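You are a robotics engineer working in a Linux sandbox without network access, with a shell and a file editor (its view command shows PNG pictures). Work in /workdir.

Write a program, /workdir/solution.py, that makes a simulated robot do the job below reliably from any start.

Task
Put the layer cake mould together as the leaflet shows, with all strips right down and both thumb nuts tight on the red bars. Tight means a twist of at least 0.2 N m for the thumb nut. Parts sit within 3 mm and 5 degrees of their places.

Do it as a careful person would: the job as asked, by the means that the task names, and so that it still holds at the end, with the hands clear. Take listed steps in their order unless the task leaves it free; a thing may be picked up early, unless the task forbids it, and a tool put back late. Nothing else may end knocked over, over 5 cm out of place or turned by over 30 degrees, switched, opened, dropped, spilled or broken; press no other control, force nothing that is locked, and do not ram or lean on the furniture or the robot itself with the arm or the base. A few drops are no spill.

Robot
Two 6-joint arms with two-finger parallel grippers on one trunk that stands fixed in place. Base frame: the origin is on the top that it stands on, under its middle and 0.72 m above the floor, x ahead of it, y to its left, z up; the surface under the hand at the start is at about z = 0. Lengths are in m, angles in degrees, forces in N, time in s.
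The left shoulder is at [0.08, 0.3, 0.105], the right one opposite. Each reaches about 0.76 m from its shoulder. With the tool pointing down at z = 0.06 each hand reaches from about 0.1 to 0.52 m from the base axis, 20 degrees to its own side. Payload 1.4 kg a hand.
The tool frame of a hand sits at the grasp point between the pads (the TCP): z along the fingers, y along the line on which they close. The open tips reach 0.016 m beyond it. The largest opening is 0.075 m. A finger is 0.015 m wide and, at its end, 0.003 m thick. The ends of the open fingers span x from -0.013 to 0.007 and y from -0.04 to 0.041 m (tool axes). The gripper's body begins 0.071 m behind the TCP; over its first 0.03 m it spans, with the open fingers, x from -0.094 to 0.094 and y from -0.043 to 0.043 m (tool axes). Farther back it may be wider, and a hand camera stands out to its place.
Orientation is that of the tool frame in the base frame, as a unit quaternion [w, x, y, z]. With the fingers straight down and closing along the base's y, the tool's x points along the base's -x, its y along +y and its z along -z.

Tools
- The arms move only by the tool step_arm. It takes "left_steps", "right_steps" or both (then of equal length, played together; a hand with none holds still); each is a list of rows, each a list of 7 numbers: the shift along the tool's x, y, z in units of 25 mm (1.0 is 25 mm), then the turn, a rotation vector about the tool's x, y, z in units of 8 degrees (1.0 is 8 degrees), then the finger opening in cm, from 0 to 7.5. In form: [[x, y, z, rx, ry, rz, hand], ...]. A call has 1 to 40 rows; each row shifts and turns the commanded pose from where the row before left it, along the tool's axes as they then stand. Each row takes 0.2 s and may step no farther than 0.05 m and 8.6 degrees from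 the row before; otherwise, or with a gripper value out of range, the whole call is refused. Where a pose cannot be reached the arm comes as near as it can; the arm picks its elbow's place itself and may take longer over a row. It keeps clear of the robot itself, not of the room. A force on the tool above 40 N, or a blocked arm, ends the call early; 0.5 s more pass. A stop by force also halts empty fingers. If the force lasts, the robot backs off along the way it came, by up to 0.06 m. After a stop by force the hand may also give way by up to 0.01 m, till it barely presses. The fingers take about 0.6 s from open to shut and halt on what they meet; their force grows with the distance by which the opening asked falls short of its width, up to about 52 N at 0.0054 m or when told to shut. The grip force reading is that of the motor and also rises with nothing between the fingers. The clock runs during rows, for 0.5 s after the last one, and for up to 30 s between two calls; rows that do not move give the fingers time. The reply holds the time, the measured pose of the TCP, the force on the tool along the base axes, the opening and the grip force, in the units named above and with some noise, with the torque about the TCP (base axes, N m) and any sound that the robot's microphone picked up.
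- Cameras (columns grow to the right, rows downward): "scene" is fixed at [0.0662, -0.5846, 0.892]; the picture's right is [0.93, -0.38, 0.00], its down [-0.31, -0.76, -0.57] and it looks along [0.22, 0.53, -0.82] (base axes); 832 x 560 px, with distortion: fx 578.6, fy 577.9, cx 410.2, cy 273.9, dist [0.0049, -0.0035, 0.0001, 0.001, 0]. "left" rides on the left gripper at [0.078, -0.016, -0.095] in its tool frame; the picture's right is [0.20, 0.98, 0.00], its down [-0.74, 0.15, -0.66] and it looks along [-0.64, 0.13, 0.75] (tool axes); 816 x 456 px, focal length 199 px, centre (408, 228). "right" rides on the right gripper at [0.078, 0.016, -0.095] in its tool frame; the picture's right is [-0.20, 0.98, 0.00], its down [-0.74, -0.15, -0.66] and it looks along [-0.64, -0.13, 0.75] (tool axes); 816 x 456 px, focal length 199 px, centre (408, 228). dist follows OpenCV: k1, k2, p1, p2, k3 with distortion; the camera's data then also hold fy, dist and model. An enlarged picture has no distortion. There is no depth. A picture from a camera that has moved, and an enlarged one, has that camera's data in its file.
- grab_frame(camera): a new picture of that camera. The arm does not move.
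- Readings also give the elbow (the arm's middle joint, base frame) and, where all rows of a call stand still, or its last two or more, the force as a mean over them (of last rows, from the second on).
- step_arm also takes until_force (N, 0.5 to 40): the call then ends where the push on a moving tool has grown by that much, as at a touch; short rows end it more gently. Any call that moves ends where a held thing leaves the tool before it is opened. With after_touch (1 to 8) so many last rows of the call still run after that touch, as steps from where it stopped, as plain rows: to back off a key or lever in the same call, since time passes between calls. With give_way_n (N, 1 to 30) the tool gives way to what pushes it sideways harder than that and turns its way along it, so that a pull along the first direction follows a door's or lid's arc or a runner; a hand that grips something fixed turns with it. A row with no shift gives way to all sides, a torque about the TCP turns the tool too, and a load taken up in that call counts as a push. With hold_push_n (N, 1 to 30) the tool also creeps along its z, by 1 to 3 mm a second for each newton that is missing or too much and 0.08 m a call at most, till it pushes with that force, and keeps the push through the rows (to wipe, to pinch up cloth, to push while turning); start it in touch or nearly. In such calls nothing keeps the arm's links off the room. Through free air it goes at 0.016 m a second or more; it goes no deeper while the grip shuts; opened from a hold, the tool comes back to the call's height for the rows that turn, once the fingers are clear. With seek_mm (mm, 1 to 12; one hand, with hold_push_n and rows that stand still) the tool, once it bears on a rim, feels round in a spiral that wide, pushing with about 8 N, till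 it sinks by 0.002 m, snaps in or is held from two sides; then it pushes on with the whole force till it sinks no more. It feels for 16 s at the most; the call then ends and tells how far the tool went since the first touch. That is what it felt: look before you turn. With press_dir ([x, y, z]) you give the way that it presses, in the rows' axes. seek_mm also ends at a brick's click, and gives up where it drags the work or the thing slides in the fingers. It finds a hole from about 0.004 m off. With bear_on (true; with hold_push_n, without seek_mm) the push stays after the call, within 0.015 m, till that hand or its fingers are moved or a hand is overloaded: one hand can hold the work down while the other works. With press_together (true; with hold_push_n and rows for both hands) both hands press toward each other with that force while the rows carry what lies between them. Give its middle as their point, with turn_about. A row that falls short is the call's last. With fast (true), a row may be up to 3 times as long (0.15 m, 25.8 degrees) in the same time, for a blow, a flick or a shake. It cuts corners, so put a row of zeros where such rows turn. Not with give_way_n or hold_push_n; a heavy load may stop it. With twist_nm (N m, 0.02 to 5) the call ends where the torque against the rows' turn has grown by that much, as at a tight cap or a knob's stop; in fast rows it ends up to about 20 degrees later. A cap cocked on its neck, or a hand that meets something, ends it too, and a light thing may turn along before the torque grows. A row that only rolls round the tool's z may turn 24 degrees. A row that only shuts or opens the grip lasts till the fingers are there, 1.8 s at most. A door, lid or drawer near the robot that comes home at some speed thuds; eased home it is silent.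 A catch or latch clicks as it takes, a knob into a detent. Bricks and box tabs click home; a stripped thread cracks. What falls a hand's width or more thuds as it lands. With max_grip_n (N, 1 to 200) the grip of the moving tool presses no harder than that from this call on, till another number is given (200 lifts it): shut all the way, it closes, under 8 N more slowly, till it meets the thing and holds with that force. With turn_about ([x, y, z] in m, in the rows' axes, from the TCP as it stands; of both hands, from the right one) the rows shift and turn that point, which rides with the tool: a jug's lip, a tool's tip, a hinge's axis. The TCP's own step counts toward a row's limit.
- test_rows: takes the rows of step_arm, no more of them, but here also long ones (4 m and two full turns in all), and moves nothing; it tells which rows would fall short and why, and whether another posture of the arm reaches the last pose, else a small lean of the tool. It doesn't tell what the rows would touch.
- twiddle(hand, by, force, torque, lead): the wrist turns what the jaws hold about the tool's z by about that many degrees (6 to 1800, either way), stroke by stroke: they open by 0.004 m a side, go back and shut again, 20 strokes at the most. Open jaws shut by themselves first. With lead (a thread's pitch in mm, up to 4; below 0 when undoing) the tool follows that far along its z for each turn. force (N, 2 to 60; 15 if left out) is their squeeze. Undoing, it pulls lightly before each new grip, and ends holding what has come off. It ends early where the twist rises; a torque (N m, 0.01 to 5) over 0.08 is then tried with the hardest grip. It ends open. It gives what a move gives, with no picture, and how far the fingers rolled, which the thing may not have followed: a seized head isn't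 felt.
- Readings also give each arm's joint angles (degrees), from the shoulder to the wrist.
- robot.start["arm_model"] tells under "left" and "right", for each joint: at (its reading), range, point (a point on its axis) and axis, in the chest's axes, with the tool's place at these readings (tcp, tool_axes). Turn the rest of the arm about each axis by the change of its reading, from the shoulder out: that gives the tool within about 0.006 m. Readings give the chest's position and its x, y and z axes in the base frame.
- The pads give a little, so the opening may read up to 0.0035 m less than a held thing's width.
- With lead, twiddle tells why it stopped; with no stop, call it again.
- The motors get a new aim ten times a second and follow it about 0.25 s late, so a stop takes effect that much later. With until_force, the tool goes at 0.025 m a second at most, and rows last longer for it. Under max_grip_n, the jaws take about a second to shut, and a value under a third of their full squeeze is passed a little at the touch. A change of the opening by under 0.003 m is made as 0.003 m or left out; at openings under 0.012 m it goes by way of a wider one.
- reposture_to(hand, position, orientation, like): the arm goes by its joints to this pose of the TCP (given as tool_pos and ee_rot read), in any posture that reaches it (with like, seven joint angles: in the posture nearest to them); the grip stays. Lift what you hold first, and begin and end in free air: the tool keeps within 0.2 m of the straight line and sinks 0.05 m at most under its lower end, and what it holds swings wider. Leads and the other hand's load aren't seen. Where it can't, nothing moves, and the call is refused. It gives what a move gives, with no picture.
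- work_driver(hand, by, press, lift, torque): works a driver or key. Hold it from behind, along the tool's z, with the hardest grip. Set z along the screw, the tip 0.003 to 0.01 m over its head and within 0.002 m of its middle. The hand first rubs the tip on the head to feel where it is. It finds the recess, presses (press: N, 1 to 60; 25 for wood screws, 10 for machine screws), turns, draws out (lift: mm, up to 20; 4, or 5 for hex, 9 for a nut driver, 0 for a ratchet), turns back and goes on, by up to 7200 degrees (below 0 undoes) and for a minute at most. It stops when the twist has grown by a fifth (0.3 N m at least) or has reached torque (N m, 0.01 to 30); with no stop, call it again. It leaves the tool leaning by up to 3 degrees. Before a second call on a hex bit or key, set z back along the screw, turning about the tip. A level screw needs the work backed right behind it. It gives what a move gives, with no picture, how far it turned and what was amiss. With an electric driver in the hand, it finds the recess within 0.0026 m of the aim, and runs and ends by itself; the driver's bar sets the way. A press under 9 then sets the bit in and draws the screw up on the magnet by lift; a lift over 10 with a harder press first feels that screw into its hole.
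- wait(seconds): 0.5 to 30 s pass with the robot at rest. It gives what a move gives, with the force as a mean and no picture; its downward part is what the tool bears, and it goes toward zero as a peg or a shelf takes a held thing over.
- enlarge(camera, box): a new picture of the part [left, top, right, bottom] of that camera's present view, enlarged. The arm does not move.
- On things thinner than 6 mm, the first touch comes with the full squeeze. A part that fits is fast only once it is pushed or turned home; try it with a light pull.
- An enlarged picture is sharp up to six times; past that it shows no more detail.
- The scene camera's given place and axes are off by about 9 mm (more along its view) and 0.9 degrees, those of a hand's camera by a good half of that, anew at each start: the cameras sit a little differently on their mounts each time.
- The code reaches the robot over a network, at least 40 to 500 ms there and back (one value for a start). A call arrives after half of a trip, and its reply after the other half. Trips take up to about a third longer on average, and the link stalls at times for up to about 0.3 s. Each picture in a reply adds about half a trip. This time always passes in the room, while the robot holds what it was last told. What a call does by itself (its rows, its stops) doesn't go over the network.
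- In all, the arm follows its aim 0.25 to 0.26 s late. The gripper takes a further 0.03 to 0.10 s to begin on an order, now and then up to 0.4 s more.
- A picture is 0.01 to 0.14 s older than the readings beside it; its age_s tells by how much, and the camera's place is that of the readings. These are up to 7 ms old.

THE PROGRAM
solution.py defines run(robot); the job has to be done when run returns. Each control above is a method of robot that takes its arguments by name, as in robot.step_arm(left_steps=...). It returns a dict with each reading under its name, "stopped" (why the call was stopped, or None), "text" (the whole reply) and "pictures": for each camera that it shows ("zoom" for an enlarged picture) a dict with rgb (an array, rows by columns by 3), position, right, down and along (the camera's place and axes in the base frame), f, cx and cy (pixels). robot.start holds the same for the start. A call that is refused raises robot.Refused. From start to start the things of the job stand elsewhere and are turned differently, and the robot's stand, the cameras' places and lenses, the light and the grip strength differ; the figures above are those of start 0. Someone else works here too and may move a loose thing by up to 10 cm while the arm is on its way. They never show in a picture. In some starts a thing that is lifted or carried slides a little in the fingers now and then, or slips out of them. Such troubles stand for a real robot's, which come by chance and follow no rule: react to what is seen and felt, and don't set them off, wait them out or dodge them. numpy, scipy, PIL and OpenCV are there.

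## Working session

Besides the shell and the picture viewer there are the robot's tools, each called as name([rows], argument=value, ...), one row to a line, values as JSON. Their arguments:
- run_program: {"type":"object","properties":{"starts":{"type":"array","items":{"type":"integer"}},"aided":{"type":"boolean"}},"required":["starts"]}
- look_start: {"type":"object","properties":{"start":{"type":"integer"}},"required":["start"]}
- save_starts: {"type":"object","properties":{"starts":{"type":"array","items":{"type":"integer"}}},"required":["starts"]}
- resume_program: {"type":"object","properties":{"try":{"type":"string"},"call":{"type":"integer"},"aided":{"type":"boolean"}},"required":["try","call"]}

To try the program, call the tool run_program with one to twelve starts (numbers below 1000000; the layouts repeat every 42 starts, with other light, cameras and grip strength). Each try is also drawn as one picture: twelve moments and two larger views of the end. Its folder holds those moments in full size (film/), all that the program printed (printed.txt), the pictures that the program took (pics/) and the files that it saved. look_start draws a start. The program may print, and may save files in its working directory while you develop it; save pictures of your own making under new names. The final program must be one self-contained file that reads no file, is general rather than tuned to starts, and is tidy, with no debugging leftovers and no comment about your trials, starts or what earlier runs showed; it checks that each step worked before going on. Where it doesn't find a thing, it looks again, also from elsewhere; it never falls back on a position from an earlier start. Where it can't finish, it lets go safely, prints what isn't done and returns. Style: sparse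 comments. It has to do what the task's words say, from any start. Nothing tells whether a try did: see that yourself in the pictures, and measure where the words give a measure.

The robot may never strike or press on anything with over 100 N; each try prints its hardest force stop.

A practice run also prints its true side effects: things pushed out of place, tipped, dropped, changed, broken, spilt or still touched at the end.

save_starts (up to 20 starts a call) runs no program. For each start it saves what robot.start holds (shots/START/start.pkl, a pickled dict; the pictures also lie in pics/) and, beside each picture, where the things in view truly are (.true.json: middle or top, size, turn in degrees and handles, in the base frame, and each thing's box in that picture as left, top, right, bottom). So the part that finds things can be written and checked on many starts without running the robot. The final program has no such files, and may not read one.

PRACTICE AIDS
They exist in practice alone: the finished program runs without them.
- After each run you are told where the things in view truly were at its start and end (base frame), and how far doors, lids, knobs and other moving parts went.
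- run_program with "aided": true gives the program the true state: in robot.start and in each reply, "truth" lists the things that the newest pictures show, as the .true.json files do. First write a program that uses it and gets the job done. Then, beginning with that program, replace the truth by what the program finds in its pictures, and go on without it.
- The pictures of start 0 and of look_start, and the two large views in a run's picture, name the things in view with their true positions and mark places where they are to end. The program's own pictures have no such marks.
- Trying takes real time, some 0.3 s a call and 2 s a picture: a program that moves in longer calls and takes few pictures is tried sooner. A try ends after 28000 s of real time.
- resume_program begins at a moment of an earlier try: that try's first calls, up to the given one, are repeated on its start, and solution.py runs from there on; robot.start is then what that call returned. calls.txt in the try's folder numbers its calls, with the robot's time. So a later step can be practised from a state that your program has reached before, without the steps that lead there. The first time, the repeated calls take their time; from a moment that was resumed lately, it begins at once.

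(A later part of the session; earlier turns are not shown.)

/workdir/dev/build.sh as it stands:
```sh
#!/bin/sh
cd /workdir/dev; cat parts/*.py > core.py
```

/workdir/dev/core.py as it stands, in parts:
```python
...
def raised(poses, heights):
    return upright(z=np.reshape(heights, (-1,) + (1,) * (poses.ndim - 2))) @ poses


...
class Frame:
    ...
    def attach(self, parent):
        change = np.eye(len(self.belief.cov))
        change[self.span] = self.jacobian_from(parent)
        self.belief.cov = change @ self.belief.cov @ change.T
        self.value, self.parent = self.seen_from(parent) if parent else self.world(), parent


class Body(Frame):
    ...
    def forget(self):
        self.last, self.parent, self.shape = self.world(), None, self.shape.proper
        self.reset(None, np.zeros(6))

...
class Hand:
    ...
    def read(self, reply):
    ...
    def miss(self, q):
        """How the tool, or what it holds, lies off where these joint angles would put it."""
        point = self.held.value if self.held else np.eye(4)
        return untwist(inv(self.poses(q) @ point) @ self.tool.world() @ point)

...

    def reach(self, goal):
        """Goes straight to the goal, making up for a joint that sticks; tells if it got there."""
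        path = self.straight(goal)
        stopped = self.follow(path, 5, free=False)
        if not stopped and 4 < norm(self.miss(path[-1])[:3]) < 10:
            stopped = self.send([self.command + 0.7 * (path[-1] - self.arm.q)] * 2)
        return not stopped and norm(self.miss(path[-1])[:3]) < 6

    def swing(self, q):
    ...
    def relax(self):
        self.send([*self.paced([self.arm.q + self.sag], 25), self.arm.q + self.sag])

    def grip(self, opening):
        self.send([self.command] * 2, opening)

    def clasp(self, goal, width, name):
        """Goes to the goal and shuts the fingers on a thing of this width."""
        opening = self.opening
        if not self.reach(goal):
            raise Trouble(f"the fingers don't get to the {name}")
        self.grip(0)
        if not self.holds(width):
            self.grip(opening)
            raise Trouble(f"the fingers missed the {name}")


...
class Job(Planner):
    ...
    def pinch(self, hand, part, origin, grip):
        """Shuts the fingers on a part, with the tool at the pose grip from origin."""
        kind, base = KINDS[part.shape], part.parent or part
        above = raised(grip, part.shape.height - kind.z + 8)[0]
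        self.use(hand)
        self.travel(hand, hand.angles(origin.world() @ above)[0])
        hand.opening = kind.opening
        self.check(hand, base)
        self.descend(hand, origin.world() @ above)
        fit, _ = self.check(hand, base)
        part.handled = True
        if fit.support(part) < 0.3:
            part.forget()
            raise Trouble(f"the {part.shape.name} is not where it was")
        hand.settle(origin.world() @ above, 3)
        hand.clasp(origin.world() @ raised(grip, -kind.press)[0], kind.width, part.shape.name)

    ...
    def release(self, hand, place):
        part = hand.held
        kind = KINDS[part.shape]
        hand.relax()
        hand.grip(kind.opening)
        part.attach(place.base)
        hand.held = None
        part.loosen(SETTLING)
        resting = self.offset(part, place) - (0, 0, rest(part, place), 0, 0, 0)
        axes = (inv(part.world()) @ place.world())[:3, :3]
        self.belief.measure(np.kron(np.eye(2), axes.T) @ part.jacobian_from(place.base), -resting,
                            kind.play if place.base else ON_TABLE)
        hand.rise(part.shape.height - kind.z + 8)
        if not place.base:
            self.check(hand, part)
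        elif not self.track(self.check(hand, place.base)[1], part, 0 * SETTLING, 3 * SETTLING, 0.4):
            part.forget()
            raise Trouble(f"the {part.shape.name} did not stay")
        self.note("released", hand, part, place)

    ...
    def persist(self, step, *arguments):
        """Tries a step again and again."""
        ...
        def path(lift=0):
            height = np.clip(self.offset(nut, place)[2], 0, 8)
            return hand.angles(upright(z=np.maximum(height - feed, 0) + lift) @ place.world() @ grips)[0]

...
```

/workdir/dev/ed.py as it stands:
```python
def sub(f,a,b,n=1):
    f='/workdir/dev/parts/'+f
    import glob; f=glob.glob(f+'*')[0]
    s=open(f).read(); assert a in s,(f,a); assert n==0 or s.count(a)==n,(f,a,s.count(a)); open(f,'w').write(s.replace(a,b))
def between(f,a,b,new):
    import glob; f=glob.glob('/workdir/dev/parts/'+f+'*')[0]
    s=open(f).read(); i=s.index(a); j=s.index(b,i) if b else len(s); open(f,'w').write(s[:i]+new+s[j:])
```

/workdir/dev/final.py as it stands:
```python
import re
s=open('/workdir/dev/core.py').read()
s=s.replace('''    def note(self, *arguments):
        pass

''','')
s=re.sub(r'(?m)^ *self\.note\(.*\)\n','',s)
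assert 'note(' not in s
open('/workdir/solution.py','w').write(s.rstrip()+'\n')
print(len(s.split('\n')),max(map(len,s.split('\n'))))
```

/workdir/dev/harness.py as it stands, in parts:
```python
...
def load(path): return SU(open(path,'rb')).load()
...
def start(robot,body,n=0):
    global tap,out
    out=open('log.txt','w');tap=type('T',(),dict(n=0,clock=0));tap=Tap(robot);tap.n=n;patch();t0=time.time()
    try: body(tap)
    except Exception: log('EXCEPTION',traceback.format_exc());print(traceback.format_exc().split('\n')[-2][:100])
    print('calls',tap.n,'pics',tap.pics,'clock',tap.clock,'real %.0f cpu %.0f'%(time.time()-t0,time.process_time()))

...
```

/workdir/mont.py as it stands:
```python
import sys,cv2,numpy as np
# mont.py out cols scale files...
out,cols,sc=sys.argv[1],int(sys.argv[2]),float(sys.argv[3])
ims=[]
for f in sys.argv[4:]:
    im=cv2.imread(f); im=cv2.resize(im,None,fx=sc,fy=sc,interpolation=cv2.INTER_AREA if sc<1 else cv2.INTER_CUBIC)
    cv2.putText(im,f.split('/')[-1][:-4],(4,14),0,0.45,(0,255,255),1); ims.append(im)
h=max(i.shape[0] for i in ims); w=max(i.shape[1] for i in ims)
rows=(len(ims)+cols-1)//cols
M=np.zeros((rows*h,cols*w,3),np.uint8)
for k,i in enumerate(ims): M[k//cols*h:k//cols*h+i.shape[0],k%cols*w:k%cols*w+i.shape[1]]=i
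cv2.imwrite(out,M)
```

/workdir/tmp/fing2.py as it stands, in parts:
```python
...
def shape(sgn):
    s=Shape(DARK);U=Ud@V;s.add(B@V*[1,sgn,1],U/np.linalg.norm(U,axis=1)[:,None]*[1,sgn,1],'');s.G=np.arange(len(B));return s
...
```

resume_program(try="067_start138", call=166, aided=true)

```text
start 138: the program ran to its end; ended at 250 s after 2 calls; force stops 0; side effects: chan long is still touched; picture: runs/072_start138/film.png
truly, at the start (base frame, m): mould base plate middle [0.406, 0.06, 0.039], turned -6.0 degrees; long mould strip middle [0.22, 0.319, 0.031], turned -90.0 degrees; long mould strip middle [0.26, 0.32, 0.031], turned -90.0 degrees; long mould strip middle [0.3, 0.32, 0.031], turned -90.0 degrees; long mould strip middle [0.34, 0.32, 0.031], turned -90.0 degrees; cross mould strip middle [0.222, -0.263, 0.029], turned -86.0 degrees; cross mould strip middle [0.262, -0.261, 0.029], turned -86.0 degrees; cross mould strip middle [0.302, -0.258, 0.029], turned -86.0 degrees; clamp bar middle [0.44, -0.177, 0.008], turned -104.0 degrees; clamp bar middle [0.519, -0.231, 0.008], turned 88.0 degrees; thumb nut middle [0.495, 0.264, 0.008], turned -29.0 degrees; thumb nut middle [0.416, 0.238, 0.008], turned -80.0 degrees; long strip holder middle [0.28, 0.32, 0.011], turned -90.0 degrees; cross strip holder middle [0.262, -0.261, 0.011], turned -86.0 degrees; sieve middle [0.67, -0.39, 0.046], turned -100.0 degrees; leaflet middle [0.667, 0.052, 0.133], turned -86.0 degrees
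truly, at the end (base frame, m): mould base plate middle [0.406, 0.06, 0.039], turned -6.0 degrees; long mould strip middle [0.413, 0.131, 0.031], turned 174.0 degrees; long mould strip middle [0.403, 0.038, 0.031], turned 174.0 degrees; long mould strip middle [0.399, -0.007, 0.031], turned 174.0 degrees; long mould strip middle [0.408, 0.083, 0.031], turned 174.0 degrees; cross mould strip middle [0.222, -0.263, 0.029], turned -86.0 degrees; cross mould strip middle [0.262, -0.261, 0.029], turned -86.0 degrees; cross mould strip middle [0.302, -0.258, 0.029], turned -86.0 degrees; clamp bar middle [0.44, -0.177, 0.008], turned -104.0 degrees; clamp bar middle [0.519, -0.231, 0.008], turned 88.0 degrees; thumb nut middle [0.495, 0.264, 0.008], turned -29.0 degrees; thumb nut middle [0.416, 0.238, 0.008], turned -80.0 degrees; leaflet middle [0.667, 0.052, 0.133], turned -86.0 degrees; long strip holder middle [0.279, 0.32, 0.011], turned -90.0 degrees; cross strip holder middle [0.262, -0.261, 0.011], turned -86.0 degrees; sieve middle [0.67, -0.39, 0.046], turned -100.0 degrees
clock: 250.1
left_tool_pos: [0.4289, 0.1294, 0.0524]
left_ee_rot: [0.02, 0.054, 0.998, 0.014]
left_ft_force: [-0.4, -0.3, -0.5]
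left_mean force: [0.18, 0.11, -0.23]
left_wrist_torque: [0.02, -0.02, -0.01]
left_finger_gap: 0.0202
left_grip_force: 0.0
left_joint angles: [23.9, 40.0, 0.0, 66.8, 71.7, 92.3, 17.7]
left_elbow: [0.233, 0.2228, 0.3071]
 None
{}
{'name': 'long mould strip', 'centre': [0.413, 0.131, 0.031], 'size': [0.204, 0.005, 0.044], 'yaw': 174.0, 'tilt': 10, 'foot_top_z': [0.009, 0.053]}
```

```bash
cd /workdir; cp dev/solution_067.py solution.py; ls runs | tail -3
```

```text
070_start138
071_start138
072_start138
```

```bash
cd /workdir; cat > solution.py <<'EOF'
def run(robot):
    def go(*ops,**k):
        r=robot.step_arm(left_steps=[[0,0,0,0,0,0,o/10] for o in ops],**k)
        return '%.1f/%.1fs'%(1000*r['left_finger_gap'],r['clock'])
    def see():
        r=robot.grab_frame(camera="left")
        t=[t for t in r['truth'] if 'long mould' in t['name'] and t['centre'][1]>0.1][0]
        return 'y%.0f t%d'%(t['centre'][1]*1e3,t['tilt'])
    for i in range(5):
        print('direct',go(20,20),see(),go(0,0),see())
    for i in range(4):
        print('staged',go(9,9),see(),go(20,20),see(),go(0,0),see())
EOF
```

```text
(no output)
```

resume_program(try="067_start138", call=165, aided=true)

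```text
start 138: the program ran to its end; ended at 277 s after 44 calls; force stops 0; side effects: chan long is still touched; picture: runs/073_start138/film.png
truly, at the start (base frame, m): mould base plate middle [0.406, 0.06, 0.039], turned -6.0 degrees; long mould strip middle [0.22, 0.319, 0.031], turned -90.0 degrees; long mould strip middle [0.26, 0.32, 0.031], turned -90.0 degrees; long mould strip middle [0.3, 0.32, 0.031], turned -90.0 degrees; long mould strip middle [0.34, 0.32, 0.031], turned -90.0 degrees; cross mould strip middle [0.222, -0.263, 0.029], turned -86.0 degrees; cross mould strip middle [0.262, -0.261, 0.029], turned -86.0 degrees; cross mould strip middle [0.302, -0.258, 0.029], turned -86.0 degrees; clamp bar middle [0.44, -0.177, 0.008], turned -104.0 degrees; clamp bar middle [0.519, -0.231, 0.008], turned 88.0 degrees; thumb nut middle [0.495, 0.264, 0.008], turned -29.0 degrees; thumb nut middle [0.416, 0.238, 0.008], turned -80.0 degrees; long strip holder middle [0.28, 0.32, 0.011], turned -90.0 degrees; cross strip holder middle [0.262, -0.261, 0.011], turned -86.0 degrees; sieve middle [0.67, -0.39, 0.046], turned -100.0 degrees; leaflet middle [0.667, 0.052, 0.133], turned -86.0 degrees
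truly, at the end (base frame, m): mould base plate middle [0.406, 0.06, 0.039], turned -6.0 degrees; long mould strip middle [0.413, 0.127, 0.031], turned 174.0 degrees; long mould strip middle [0.403, 0.038, 0.031], turned 174.0 degrees; long mould strip middle [0.399, -0.007, 0.031], turned 174.0 degrees; long mould strip middle [0.408, 0.083, 0.031], turned 174.0 degrees; cross mould strip middle [0.222, -0.263, 0.029], turned -86.0 degrees; cross mould strip middle [0.262, -0.261, 0.029], turned -86.0 degrees; cross mould strip middle [0.302, -0.258, 0.029], turned -86.0 degrees; clamp bar middle [0.44, -0.177, 0.008], turned -104.0 degrees; clamp bar middle [0.519, -0.231, 0.008], turned 88.0 degrees; thumb nut middle [0.495, 0.264, 0.008], turned -29.0 degrees; thumb nut middle [0.416, 0.238, 0.008], turned -80.0 degrees; leaflet middle [0.667, 0.052, 0.133], turned -86.0 degrees; long strip holder middle [0.279, 0.32, 0.011], turned -90.0 degrees; cross strip holder middle [0.262, -0.261, 0.011], turned -86.0 degrees; sieve middle [0.67, -0.39, 0.046], turned -100.0 degrees
direct 20.2/250.1s y131 t10 4.1/251.4s y127 t0
direct 20.2/252.8s y127 t0 4.1/254.1s y127 t0
direct 20.2/255.5s y127 t0 4.1/256.7s y127 t0
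direct 20.2/258.0s y127 t0 4.1/259.3s y127 t0
direct 20.2/260.5s y127 t1 4.1/261.8s y127 t0
staged 8.3/262.9s y127 t0 20.2/264.1s y127 t0 4.1/265.4s y127 t0
staged 8.3/266.6s y127 t1 20.2/267.7s y128 t1 4.1/269.0s y127 t0
staged 8.3/270.2s y127 t0 20.2/271.5s y127 t0 4.1/272.7s y127 t0
staged 8.3/273.8s y128 t0 20.2/275.4s y128 t0 4.1/276.9s y127 t0
```

```bash
cd /workdir; cp dev/solution_067.py solution.py; ls runs | tail -1
```

```text
073_start138
```

```bash
cd /workdir; cat > solution.py <<'EOF'
def run(robot):
    def go(*ops,**k):
        r=robot.step_arm(left_steps=[[0,0,0,0,0,0,o/10] for o in ops],**k)
        return '%.1f/%.1fs'%(1000*r['left_finger_gap'],r['clock'])
    def see():
        r=robot.grab_frame(camera="left")
        t=[t for t in r['truth'] if 'long mould' in t['name'] and t['centre'][1]>0.1][0]
        return 'y%.0f t%d'%(t['centre'][1]*1e3,t['tilt'])
    print('staged',go(9,9),see(),see(),go(20,20),see(),see())
    robot.step_arm(left_steps=[[0,0,-0.24,0,0,0,2]]*4)
    print(see())
EOF
```

```text
(no output)
```

resume_program(try="067_start138", call=165, aided=true)

```text
start 138: the program ran to its end; ended at 253 s after 8 calls; force stops 0; side effects: none; picture: runs/074_start138/film.png
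truly, at the start (base frame, m): mould base plate middle [0.406, 0.06, 0.039], turned -6.0 degrees; long mould strip middle [0.22, 0.319, 0.031], turned -90.0 degrees; long mould strip middle [0.26, 0.32, 0.031], turned -90.0 degrees; long mould strip middle [0.3, 0.32, 0.031], turned -90.0 degrees; long mould strip middle [0.34, 0.32, 0.031], turned -90.0 degrees; cross mould strip middle [0.222, -0.263, 0.029], turned -86.0 degrees; cross mould strip middle [0.262, -0.261, 0.029], turned -86.0 degrees; cross mould strip middle [0.302, -0.258, 0.029], turned -86.0 degrees; clamp bar middle [0.44, -0.177, 0.008], turned -104.0 degrees; clamp bar middle [0.519, -0.231, 0.008], turned 88.0 degrees; thumb nut middle [0.495, 0.264, 0.008], turned -29.0 degrees; thumb nut middle [0.416, 0.238, 0.008], turned -80.0 degrees; long strip holder middle [0.28, 0.32, 0.011], turned -90.0 degrees; cross strip holder middle [0.262, -0.261, 0.011], turned -86.0 degrees; sieve middle [0.67, -0.39, 0.046], turned -100.0 degrees; leaflet middle [0.667, 0.052, 0.133], turned -86.0 degrees
truly, at the end (base frame, m): mould base plate middle [0.406, 0.06, 0.039], turned -6.0 degrees; long mould strip middle [0.413, 0.127, 0.031], turned 174.0 degrees; long mould strip middle [0.403, 0.038, 0.031], turned 174.0 degrees; long mould strip middle [0.399, -0.007, 0.031], turned 174.0 degrees; long mould strip middle [0.408, 0.083, 0.031], turned 174.0 degrees; cross mould strip middle [0.222, -0.263, 0.029], turned -86.0 degrees; cross mould strip middle [0.262, -0.261, 0.029], turned -86.0 degrees; cross mould strip middle [0.302, -0.258, 0.029], turned -86.0 degrees; clamp bar middle [0.44, -0.177, 0.008], turned -104.0 degrees; clamp bar middle [0.519, -0.231, 0.008], turned 88.0 degrees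; thumb nut middle [0.495, 0.264, 0.008], turned -29.0 degrees; thumb nut middle [0.416, 0.238, 0.008], turned -80.0 degrees; leaflet middle [0.667, 0.052, 0.133], turned -86.0 degrees; long strip holder middle [0.279, 0.32, 0.011], turned -90.0 degrees; cross strip holder middle [0.262, -0.261, 0.011], turned -86.0 degrees; sieve middle [0.67, -0.39, 0.046], turned -100.0 degrees
staged 8.3/250.1s y127 t0 y127 t0 20.3/251.5s y127 t0 y127 t0
y127 t0
```

```bash
cd /workdir; cp dev/solution_067.py solution.py; cat runs/074_start138/printed.txt; grep -h "released long" runs/0[3-6]*/log.txt | grep truth | sed -E 's/.*truth \[[^]]*\] [-0-9.]+ ([0-9]+) .*/\1/' | sort -n | uniq -c; grep -h "seen long" runs/0[3-6]*/log.txt | grep truth | sed -E 's/.*truth \[[^]]*\] [-0-9.]+ ([0-9]+) .*/\1/' | sort -n | uniq -c; grep -l "did not stay\|fingers missed" runs/*/printed.txt runs/*/log.txt
```

```text
staged 8.3/250.1s y127 t0 y127 t0 20.3/251.5s y127 t0 y127 t0
y127 t0
    228 0
      1 22
    219 0
     90 1
runs/046_start67/printed.txt
runs/067_start138/printed.txt
runs/038_start34/log.txt
runs/038_start38/log.txt
runs/038_start39/log.txt
runs/045_start38/log.txt
```

```bash
cd /workdir/dev; cat > /tmp/e.py <<'EOF'
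from ed import *
sub('h','''        hand.relax()
        hand.grip(kind.opening)
        part.attach(place.base)
''','''        hand.relax()
        if part.shape in self.slots:
            hand.grip(kind.width + 4)   # so near, the fingers catch a strip that starts to tip
        hand.grip(kind.opening)
        part.attach(place.base)
''')
EOF
PYTHONPATH=/workdir/dev python /tmp/e.py; ./build.sh; cd ..; grep -n "released long.* 22 \[" runs/0[3-6]*/log.txt | cut -c1-220; cat > solution.py <<'EOF'
import sys,os,re; sys.path.insert(0,'/workdir/dev')
import harness as H, core, numpy as np
from core import *
def body(robot):
    job=H.load('/workdir/runs/068_start138/state0177.pkl')
    part,place=job.snap
    r=robot.wait(seconds=0.5)
    for h in job.hands:
        h.read(r);h.command=h.arm.q.copy();h.sag[:]=0
    job.active=job.hands[0];job.watcher=None;job.hands[0].opening=20
    part.parent,part.value=place;part.handled=True;part.forget()
    job.persist(job.install,part,place)
def run(robot): H.start(robot,body,169)
EOF
```

```text
runs/045_start34/log.txt:311:[ 210  325.1] released long strip off [ 0.24 -1.4  -0.84 20.18 -0.05  0.04] F [-0.4  0.6 -2.3] gap 20.0 truth [0.312, 0.027, 0.03] -2.0 22 [0.009, 0.052]
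```

resume_program(try="067_start138", call=169, aided=true)

```text
start 138: the program ran to its end; ended at 397 s after 107 calls; force stops 0; side effects: none; picture: runs/075_start138/film.png
truly, at the start (base frame, m): mould base plate middle [0.406, 0.06, 0.039], turned -6.0 degrees; long mould strip middle [0.22, 0.319, 0.031], turned -90.0 degrees; long mould strip middle [0.26, 0.32, 0.031], turned -90.0 degrees; long mould strip middle [0.3, 0.32, 0.031], turned -90.0 degrees; long mould strip middle [0.34, 0.32, 0.031], turned -90.0 degrees; cross mould strip middle [0.222, -0.263, 0.029], turned -86.0 degrees; cross mould strip middle [0.262, -0.261, 0.029], turned -86.0 degrees; cross mould strip middle [0.302, -0.258, 0.029], turned -86.0 degrees; clamp bar middle [0.44, -0.177, 0.008], turned -104.0 degrees; clamp bar middle [0.519, -0.231, 0.008], turned 88.0 degrees; thumb nut middle [0.495, 0.264, 0.008], turned -29.0 degrees; thumb nut middle [0.416, 0.238, 0.008], turned -80.0 degrees; long strip holder middle [0.28, 0.32, 0.011], turned -90.0 degrees; cross strip holder middle [0.262, -0.261, 0.011], turned -86.0 degrees; sieve middle [0.67, -0.39, 0.046], turned -100.0 degrees; leaflet middle [0.667, 0.052, 0.133], turned -86.0 degrees
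truly, at the end (base frame, m): mould base plate middle [0.406, 0.06, 0.039], turned -6.0 degrees; long mould strip middle [0.413, 0.127, 0.031], turned -6.0 degrees; long mould strip middle [0.403, 0.038, 0.031], turned 174.0 degrees; long mould strip middle [0.399, -0.007, 0.031], turned 174.0 degrees; long mould strip middle [0.408, 0.083, 0.031], turned 174.0 degrees; cross mould strip middle [0.222, -0.263, 0.029], turned -86.0 degrees; cross mould strip middle [0.262, -0.261, 0.029], turned -86.0 degrees; cross mould strip middle [0.302, -0.258, 0.029], turned -86.0 degrees; clamp bar middle [0.44, -0.177, 0.008], turned -104.0 degrees; clamp bar middle [0.519, -0.231, 0.008], turned 88.0 degrees; thumb nut middle [0.495, 0.264, 0.008], turned -29.0 degrees; thumb nut middle [0.416, 0.238, 0.008], turned -80.0 degrees; long strip holder middle [0.279, 0.32, 0.011], turned -90.0 degrees; leaflet middle [0.667, 0.052, 0.133], turned -86.0 degrees; cross strip holder middle [0.262, -0.261, 0.011], turned -86.0 degrees
calls 276 pics 28 clock 396.6 real 151 cpu 27
```

```bash
cd /workdir; cp dev/solution_067.py solution.py; grep -v "confirm\|swing" runs/075_start138/log.txt | cut -c1-230 | head -70
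```

```text
[ 170  253.6] SNAPSHOT install
[ 171  255.2]   follow left miss [ 0.2   0.54  0.78 -0.18  0.27  0.05] [-3.14 -0.16 -6.69  0.56 -1.   -0.16] F [ 4.9 -2.5  2. ] gap 20.2
[ 173  257.5]   follow left miss [ 0.11  0.35 -0.21  0.06 -0.01  0.2 ] [ 0.71  0.51 -0.32 -0.04 -0.21  0.11] F [ 1.  -1.3  0.7] gap 20.2
[ 175  260.0]   follow right miss [-0.1  -0.54 -0.1  -0.05 -0.2  -0.1 ] [ 0.43 -0.23  1.89  0.18  0.69  0.02] F [-2.1 -1.8 -1.1] gap 75.0
[ 178  264.4]   follow left miss [-0.08 -0.19  0.12 -0.08 -0.01  0.  ] [-0.37 -0.31  0.65  0.14  0.08  0.07] F [-2.   2.1 -3.4] gap 20.2
[ 179  264.4]   guesses 0.72 FLAT_LONG 0.77/339+0.85/266 chi15 [417. 152.  10.] t109 | 0.52 FLAT_LONG 0.62/47+0.84/45 chi1 [661. 222.   3.] t92
[ 179  264.4] located FLAT_LONG None [417.47 152.11   9.51] tilt 109 truth ([0.417, 0.165, 0.01], 110)
[ 180  264.4]   guesses 0.58 FLAT_LONG 0.60/343+0.68/333 chi6 [418. 152.   9.] t111 | 0.35 FLAT_LONG 0.37/342+0.51/341 chi15 [418. 151.   9.] t70
[ 180  264.4] located FLAT_LONG None [417.55 152.18   9.03] tilt 111 truth ([0.417, 0.165, 0.01], 110)
[ 182  274.6]   follow left miss [-0.02 -0.39 -0.01 -0.12  0.01  0.  ] [-0.07  0.44  2.1  -0.51 -0.12  0.  ] F [-2.5  0.7 -5.6] gap 20.2
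[ 183  274.6] plan FLAT_LONG 1.90 left lean 5 [27.37  0.   20.99] to
[ 185  278.4]   follow left miss [ 0.05 -0.21  0.21  0.19  0.11  0.16] [-1.66  0.21  0.47  0.13 -0.18  0.18] F [1.  0.  0.1] gap 20.2
[ 187  281.6]   follow left miss [-0.05  0.25 -0.37  0.07 -0.1  -0.03] [ 1.33 -0.02 -0.03 -0.11  0.05 -0.  ] F [0.4 0.  1.7] gap 60.1
[ 188  281.6]   settle left [ 0.87  1.05  0.47 -0.16 -0.01 -0.09]
[ 189  283.2]   follow left miss [ 0.37  0.36  0.73 -1.49 -0.22  0.03] [ 1.57  0.71 -6.34 -0.2   0.23 -0.46] F [6.  2.1 6.3] gap 60.1
[ 190  284.2] PRINT Once more: the fingers don't get to the long strip
[ 190  284.2] SNAPSHOT recover
[ 192  286.1] SNAPSHOT install
[ 192  286.1] plan FLAT_LONG 3.08 left lean 0 [-27.5   0.   21. ] to
[ 193  288.3]   follow left miss [ 0.04 -0.22 -0.72  0.12 -0.07 -0.06] [ 2.24  2.08  3.61 -0.15  0.74 -0.4 ] F [ 3.8 -0.1 -0.6] gap 60.1
[ 195  290.2]   follow left miss [ 0.02 -0.03  0.34 -0.29  0.04  0.  ] [-0.19 -0.46 -1.2   0.04 -0.02 -0.01] F [-5.7  0.3 -2. ] gap 60.1
[ 197  293.4]   follow left miss [-0.03  0.13 -0.26  0.23 -0.14  0.04] [ 0.15  0.29  0.35 -0.13 -0.09  0.1 ] F [ 2.  -0.2  1.8] gap 60.1
[ 198  293.4]   settle left [-0.35  1.49  0.08 -0.14 -0.08 -0.04]
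[ 199  295.0]   follow left miss [ 0.47  0.53  0.5  -1.09 -0.13 -0.02] [ 0.48  1.33 -7.   -0.12 -0.12 -0.49] F [6.9 2.3 6. ] gap 60.1
[ 200  295.9] PRINT Once more: the fingers don't get to the long strip
[ 200  295.9] SNAPSHOT recover
[ 202  297.9] SNAPSHOT install
[ 202  297.9] plan FLAT_LONG 4.81 left lean 5 [27.37  0.   20.99] to
[ 203  300.0]   follow left miss [ 0.    0.13 -1.24  0.22 -0.    0.14] [ 3.9   1.95  3.45 -0.1   0.81 -0.18] F [ 0.5 -0.9 -1.6] gap 60.1
[ 205  301.9]   follow left miss [ 0.09 -0.   -0.34  0.23 -0.08  0.24] [ 0.23  1.5   1.1  -0.09  0.06  0.11] F [ 5.9 -0.3  1.4] gap 60.1
[ 207  304.8]   follow left miss [-0.06  0.19 -0.28  0.1  -0.08 -0.01] [ 0.88 -0.07  0.11 -0.08  0.02  0.04] F [0.2 0.2 2.6] gap 60.1
[ 208  304.8]   settle left [ 0.71 -0.52  0.58 -0.13  0.02  0.14]
[ 209  306.4]   follow left miss [ 0.14  0.25  0.96 -1.53 -0.15  0.14] [ 1.03 -0.8  -5.97 -0.16  0.24 -0.11] F [3.4 1.  5.4] gap 60.1
[ 210  307.4] PRINT Once more: the fingers don't get to the long strip
[ 210  307.4] SNAPSHOT recover
[ 212  309.3] SNAPSHOT install
[ 212  309.3] plan FLAT_LONG 6.08 left lean 0 [-27.5   0.   21. ] to
[ 213  311.4]   follow left miss [-0.08 -0.6  -0.41 -0.4   0.13  0.04] [ 3.24  1.2   4.45  0.    1.34 -0.41] F [-1.5 -0.2 -2.8] gap 60.1
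[ 215  313.2]   follow left miss [-0.   -0.03  0.01  0.41  0.11 -0.22] [-1.63 -0.51  0.48  0.15 -0.35 -0.07] F [-0.6  0.6  0.5] gap 60.1
[ 217  316.4]   follow left miss [-0.1   0.14 -0.3  -0.   -0.07  0.05] [ 1.35 -0.31  0.33 -0.08  0.18  0.09] F [ 0.1 -0.7  1.9] gap 60.1
[ 218  316.4]   settle left [ 1.45  0.32  0.14 -0.11  0.17 -0.  ]
[ 219  317.9]   follow left miss [ 0.39  0.42  0.6  -1.32 -0.12  0.05] [ 1.21  0.98 -6.61 -0.14  0.13 -0.42] F [5.6 1.2 7.4] gap 60.1
[ 220  318.9] PRINT Once more: the fingers don't get to the long strip
[ 220  318.9] SNAPSHOT recover
[ 222  320.8] SNAPSHOT install
[ 222  320.8] plan FLAT_LONG 7.83 left lean 5 [29.63  0.   20.91] to
[ 223  322.8]   follow left miss [-0.01 -0.02 -0.8  -0.11 -0.13 -0.04] [ 3.5   1.77  2.7  -0.24  0.84 -0.36] F [ 1.  -1.5 -0.7] gap 60.1
[ 225  324.8]   follow left miss [ 0.1   0.06 -0.25  0.04  0.16  0.06] [ 0.77  0.44  0.33  0.14  0.12 -0.09] F [5.1 0.2 1.1] gap 60.1
[ 227  327.9]   follow left miss [-0.25 -0.08 -0.13 -0.01 -0.26 -0.28] [ 1.27 -0.48  1.35 -0.27  0.27 -0.12] F [2.1 0.6 1.7] gap 60.1
[ 228  327.9]   settle left [ 1.49 -0.8   1.64 -0.3   0.26 -0.1 ]
[ 229  329.5]   follow left miss [ 0.13  0.45  0.67 -1.43 -0.22  0.17] [ 0.7  -0.36 -5.63 -0.26  0.22 -0.06] F [3.9 1.7 7. ] gap 60.1
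[ 231  331.6]   grip left 0 gap 42.8 51.0
[ 232  333.6]   follow left miss [ 0.   -0.04 -0.17  0.09 -0.01 -0.02] [ 0.66  0.4   0.8  -0.03  0.11 -0.06] F [ 0.3  0.6 -3.2] gap 42.8
[ 232  333.6] SNAPSHOT hand_over
[ 233  333.6]   track long strip moved [ 0.21  0.14  0.17  0.16 -0.31 -0.11] 0.82/234
[ 233  333.6] plan meeting [ 52.09  -6.54 102.47  41.63 100.   -89.18] [-35.87 -19.36   2.5 ]
[ 234  339.3]   follow left miss [ 0.15 -0.16 -0.3   0.09  0.   -0.05] [ 0.62  1.64  1.61 -0.05  0.28 -0.31] F [-1.4 -0.2 -3.4] gap 42.8
[ 236  341.8]   follow left miss [ 0.11  0.17 -0.42 -0.16  0.09  0.12] [ 0.48 -2.92  0.43  0.41 -0.01  0.1 ] F [ 1.5 -2.9  2.2] gap 42.8
[ 238  344.7]   follow right miss [ 0.03 -0.37  0.16 -0.14  0.01  0.32] [-0.11 -1.61  0.64 -0.01  0.16  0.  ] F [-2.4  0.2 -2.4] gap 30.4
[ 238  344.7]   settle right [-0.11 -1.61  0.64 -0.01  0.16  0.  ]
[ 239  344.7]   track long strip moved [ 0.67 -0.01  3.06  0.41  0.5   0.22] 0.66/236
[ 240  347.8]   settle right [-0.09 -0.06 -0.29 -0.11  0.06  0.22]
[ 241  347.8]   track long strip moved [-0.47 -0.46 -0.22  0.   -0.07  0.06] 0.71/242
[ 241  347.8]   settle right [-0.13  0.23  0.36 -0.07  0.01  0.28]
[ 243  353.4]   settle right [ 0.19 -0.94  0.83  0.21 -0.08 -0.1 ]
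[ 244  354.4]   follow right miss [ 0.1   0.02 -0.24  0.14 -0.19 -0.1 ] [ 0.49 -1.59  0.01  0.24 -0.05  0.22] F [-2.3  0.  -3.2] gap 30.4
[ 245  355.5]   grip right 0 gap 4.2 51.3
[ 246  356.7]   grip left 70 gap 69.9 0.1
[ 247  358.9]   follow left miss [0.01 0.05 0.19 0.02 0.01 0.15] [ 0.17  1.44 -1.01 -0.25 -0.01  0.1 ] F [ 2.5 -2.5  1.3] gap 69.9
[ 248  360.8]   follow right miss [ 0.05 -0.01 -0.08 -0.2  -0.28  0.04] [ 0.89 -1.1  -0.11  0.29  0.14  0.22] F [-5.   1.  -3.5] gap 4.2
```

```bash
cd /workdir/dev; cat > /tmp/e.py <<'EOF'
from ed import *
sub('e','''    def reach(self, goal):
''','''    def reach(self, goal, tolerance):
''')
sub('e','''        return not stopped and norm(self.miss(path[-1])[:3]) < 6
''','''        return not stopped and norm(self.miss(path[-1])[:3]) < tolerance
''')
sub('e','''    def clasp(self, goal, width, name):
        """Goes to the goal and shuts the fingers on a thing of this width."""
        opening = self.opening
        if not self.reach(goal):
''','''    def clasp(self, goal, width, name, press=0):
        """Goes to the goal, which may lie press too low, and shuts the fingers on a thing of this width."""
        opening = self.opening
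        if not self.reach(goal, 6 + press / 2):
''')
sub('h','''raised(grip, -kind.press)[0], kind.width, part.shape.name)''','''raised(grip, -kind.press)[0], kind.width, part.shape.name, kind.press)''')
EOF
PYTHONPATH=/workdir/dev python /tmp/e.py; ./build.sh; grep -n "\.reach(" core.py; cp ../runs/075_start138/solution.py ../solution.py
```

```text
909:        if not self.reach(goal, 6 + press / 2):
```

resume_program(try="067_start138", call=169, aided=true)

```text
start 138: the program ran to its end; ended at 292 s after 25 calls; force stops 0; side effects: none; picture: runs/076_start138/film.png
truly, at the start (base frame, m): mould base plate middle [0.406, 0.06, 0.039], turned -6.0 degrees; long mould strip middle [0.22, 0.319, 0.031], turned -90.0 degrees; long mould strip middle [0.26, 0.32, 0.031], turned -90.0 degrees; long mould strip middle [0.3, 0.32, 0.031], turned -90.0 degrees; long mould strip middle [0.34, 0.32, 0.031], turned -90.0 degrees; cross mould strip middle [0.222, -0.263, 0.029], turned -86.0 degrees; cross mould strip middle [0.262, -0.261, 0.029], turned -86.0 degrees; cross mould strip middle [0.302, -0.258, 0.029], turned -86.0 degrees; clamp bar middle [0.44, -0.177, 0.008], turned -104.0 degrees; clamp bar middle [0.519, -0.231, 0.008], turned 88.0 degrees; thumb nut middle [0.495, 0.264, 0.008], turned -29.0 degrees; thumb nut middle [0.416, 0.238, 0.008], turned -80.0 degrees; long strip holder middle [0.28, 0.32, 0.011], turned -90.0 degrees; cross strip holder middle [0.262, -0.261, 0.011], turned -86.0 degrees; sieve middle [0.67, -0.39, 0.046], turned -100.0 degrees; leaflet middle [0.667, 0.052, 0.133], turned -86.0 degrees
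truly, at the end (base frame, m): mould base plate middle [0.406, 0.061, 0.039], turned -6.0 degrees; long mould strip middle [0.417, 0.166, 0.01], turned 174.0 degrees; long mould strip middle [0.403, 0.038, 0.031], turned 174.0 degrees; long mould strip middle [0.399, -0.006, 0.031], turned 174.0 degrees; long mould strip middle [0.409, 0.083, 0.031], turned 174.0 degrees; cross mould strip middle [0.222, -0.263, 0.029], turned -86.0 degrees; cross mould strip middle [0.262, -0.261, 0.029], turned -86.0 degrees; cross mould strip middle [0.302, -0.258, 0.029], turned -86.0 degrees; clamp bar middle [0.44, -0.177, 0.008], turned -104.0 degrees; clamp bar middle [0.519, -0.231, 0.008], turned 88.0 degrees; thumb nut middle [0.495, 0.264, 0.008], turned -29.0 degrees; thumb nut middle [0.416, 0.238, 0.008], turned -80.0 degrees; cross strip holder middle [0.262, -0.261, 0.011], turned -86.0 degrees; long strip holder middle [0.279, 0.32, 0.011], turned -90.0 degrees; leaflet middle [0.667, 0.052, 0.133], turned -86.0 degrees
calls 194 pics 6 clock 291.7 real 39 cpu 13
```

```bash
cd /workdir/dev; python final.py; cd ..; python -m py_compile solution.py; diff solution.py dev/solution_067.py; grep -E "PRINT|plan|grip|seen|released|located" runs/076_start138/log.txt | cut -c1-200
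```

```text
1894 120
862c862
<     def reach(self, goal, tolerance):
---
>     def reach(self, goal):
868c868
<         return not stopped and norm(self.miss(path[-1])[:3]) < tolerance
---
>         return not stopped and norm(self.miss(path[-1])[:3]) < 6
906,907c906,907
<     def clasp(self, goal, width, name, press=0):
<         """Goes to the goal, which may lie press too low, and shuts the fingers on a thing of this width."""
---
>     def clasp(self, goal, width, name):
>         """Goes to the goal and shuts the fingers on a thing of this width."""
909c909
<         if not self.reach(goal, 6 + press / 2):
---
>         if not self.reach(goal):
1574c1574
<         hand.clasp(origin.world() @ raised(grip, -kind.press)[0], kind.width, part.shape.name, kind.press)
---
>         hand.clasp(origin.world() @ raised(grip, -kind.press)[0], kind.width, part.shape.name)
1690,1691d1689
<         if part.shape in self.slots:
<             hand.grip(kind.width + 4)   # so near, the fingers catch a strip that starts to tip
[ 179  264.1] located FLAT_LONG None [661.52 222.25   2.8 ] tilt 90 truth ([0.417, 0.165, 0.01], 110)
[ 180  264.1] located FLAT_LONG None [419.87  82.56  14.51] tilt 93 truth ([0.408, 0.083, 0.031], 0)
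[ 183  275.4] plan FLAT_LONG 2.50 left lean 0 [-28.5   0.   21. ] to
[ 191  288.5]   grip left 0 gap 4.2 51.4
[ 192  289.8]   grip left 60 gap 59.5 0.1
[ 192  289.8] PRINT Once more: the fingers missed the long strip
[ 194  291.7] plan FLAT_LONG inf left lean 35 [-20.13   0.    18.36] to
```

```bash
cd /workdir; grep -v "swing\|follow" runs/076_start138/log.txt | cut -c1-260 | head -40; ls runs/076_start138; python mont.py tmp/m.png 1 0.8 runs/076_start138/o0179_located.jpg runs/076_start138/o0180_located.jpg runs/075_start138/o0180_located.jpg
```

```text
[ 170  253.6] SNAPSHOT install
[ 176  259.9]   confirm scene base plate blur 0.2 sup 0.70 chi 22 moved [ 0.38  1.29 -0.   -0.01 -0.01  0.05] b0.66/623 l0.65/268 l0.75/251 l0.78/274
[ 176  259.9]   confirm scene long strip holder blur 0.1 sup 0.83 chi 1 moved [-0.14 -0.25 -0.02 -0.03  0.    0.03] l0.83/270
[ 176  259.9]   confirm scene thumb nut blur 0.1 sup 0.79 chi 0 moved [-0.01  0.01 -0.   -0.   -0.   -0.02] t0.79/116
[ 176  259.9]   confirm scene thumb nut blur 0.2 sup 0.83 chi 0 moved [ 0.29 -0.2   0.01  0.   -0.    0.17] t0.83/119
[ 179  264.1]   confirm left base plate blur 1.0 sup 0.74 chi 17 moved [-0.07  0.28 -0.01 -0.   -0.    0.04] b0.62/504 l0.65/268 l0.80/272 l0.77/247
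[ 179  264.1]   confirm left cross strip holder blur 0.4 sup 0.72 chi 3 moved [ 0.01  0.    0.01 -0.03  0.01 -0.01] c0.81/167 c0.75/194 c0.63/194 c0.68/194
[ 179  264.1]   confirm left clamp bar blur 0.2 sup 0.81 chi 1 moved [ 0.11 -0.15 -0.04  0.   -0.01  0.03] c0.81/234
[ 179  264.1]   confirm left clamp bar blur 0.2 sup 0.81 chi 2 moved [ 0.08  0.31 -0.04 -0.    0.02  0.02] c0.81/247
[ 179  264.1]   confirm left thumb nut blur 0.5 sup 0.78 chi 1 moved [-0.08 -0.18 -0.01 -0.    0.    0.32] t0.78/109
[ 179  264.1]   confirm left thumb nut blur 0.4 sup 0.80 chi 2 moved [ 0.65 -0.17 -0.12 -0.   -0.    0.25] t0.80/111
[ 179  264.1]   guesses 0.59 FLAT_LONG 0.82/44+0.88/23 chi0 [662. 222.   3.] t90 | 0.42 FLAT_LONG 0.38/18+0.89/24 chi2 [408.  84.  14.] t90
[ 179  264.1] located FLAT_LONG None [661.52 222.25   2.8 ] tilt 90 truth ([0.417, 0.165, 0.01], 110)
[ 180  264.1]   guesses 0.49 FLAT_LONG 0.67/66 chi3 [420.  83.  15.] t93 | 0.39 FLAT_LONG 0.54/38+0.84/24 chi1 [661. 222.   3.] t90
[ 180  264.1] located FLAT_LONG None [419.87  82.56  14.51] tilt 93 truth ([0.408, 0.083, 0.031], 0)
[ 183  275.4]   confirm left base plate blur 0.9 sup 0.78 chi 16 moved [ 0.08  0.28 -0.   -0.01 -0.01  0.01] b0.73/619 l0.76/131 l0.84/266 l0.72/268
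[ 183  275.4]   confirm left long strip holder blur 0.2 sup 0.79 chi 9 moved [-0.08 -0.46 -0.02 -0.01 -0.    0.01] l0.79/176
[ 183  275.4]   confirm left thumb nut blur 0.2 sup 0.84 chi 1 moved [ 0.11  0.05 -0.01 -0.   -0.   -0.06] t0.84/111
[ 183  275.4]   confirm left thumb nut blur 0.2 sup 0.84 chi 2 moved [-0.08 -0.08 -0.02 -0.   -0.    0.02] t0.84/110
[ 183  275.4] plan FLAT_LONG 2.50 left lean 0 [-28.5   0.   21. ] to
[ 186  279.2]   confirm left long strip blur 4.2 sup 0.79 chi 11 moved [ 3.19  5.5  -6.95  0.11 -0.24 -0.48] l0.79/81
[ 188  282.4]   CONFIRM-NOT left long strip blur 3.0 sup 0.00 chi 0 moved [ 0. -0.  0.  0.  0.  0.] 
[ 188  282.4]   confirm left long strip blur 24.4 sup 0.82 chi 10 moved [-20.77   5.46   1.02  -1.27  -0.3   -0.01] l0.82/65
[ 189  285.5]   settle left [ 0.39  0.42  2.78 -0.28  0.24  0.22]
[ 191  288.5]   grip left 0 gap 4.2 51.4
[ 192  289.8]   grip left 60 gap 59.5 0.1
[ 192  289.8] PRINT Once more: the fingers missed the long strip
[ 192  289.8] SNAPSHOT recover
[ 194  291.7] SNAPSHOT install
[ 194  291.7] plan FLAT_LONG inf left lean 35 [-20.13   0.    18.36] to
calls.txt
film
film.png
log.txt
o0176_baseplate.jpg
o0176_longstrip.jpg
o0176_thumbnut.jpg
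o0179_baseplate.jpg
o0179_clampbar.jpg
o0179_crossstri.jpg
o0179_located.jpg
o0179_thumbnut.jpg
o0180_located.jpg
o0183_baseplate.jpg
o0183_longstrip.jpg
o0183_thumbnut.jpg
o0186_longstrip.jpg
o0188_longstrip.jpg
pics
printed.txt
solution.py
state0170.pkl
state0192.pkl
state0194.pkl
```

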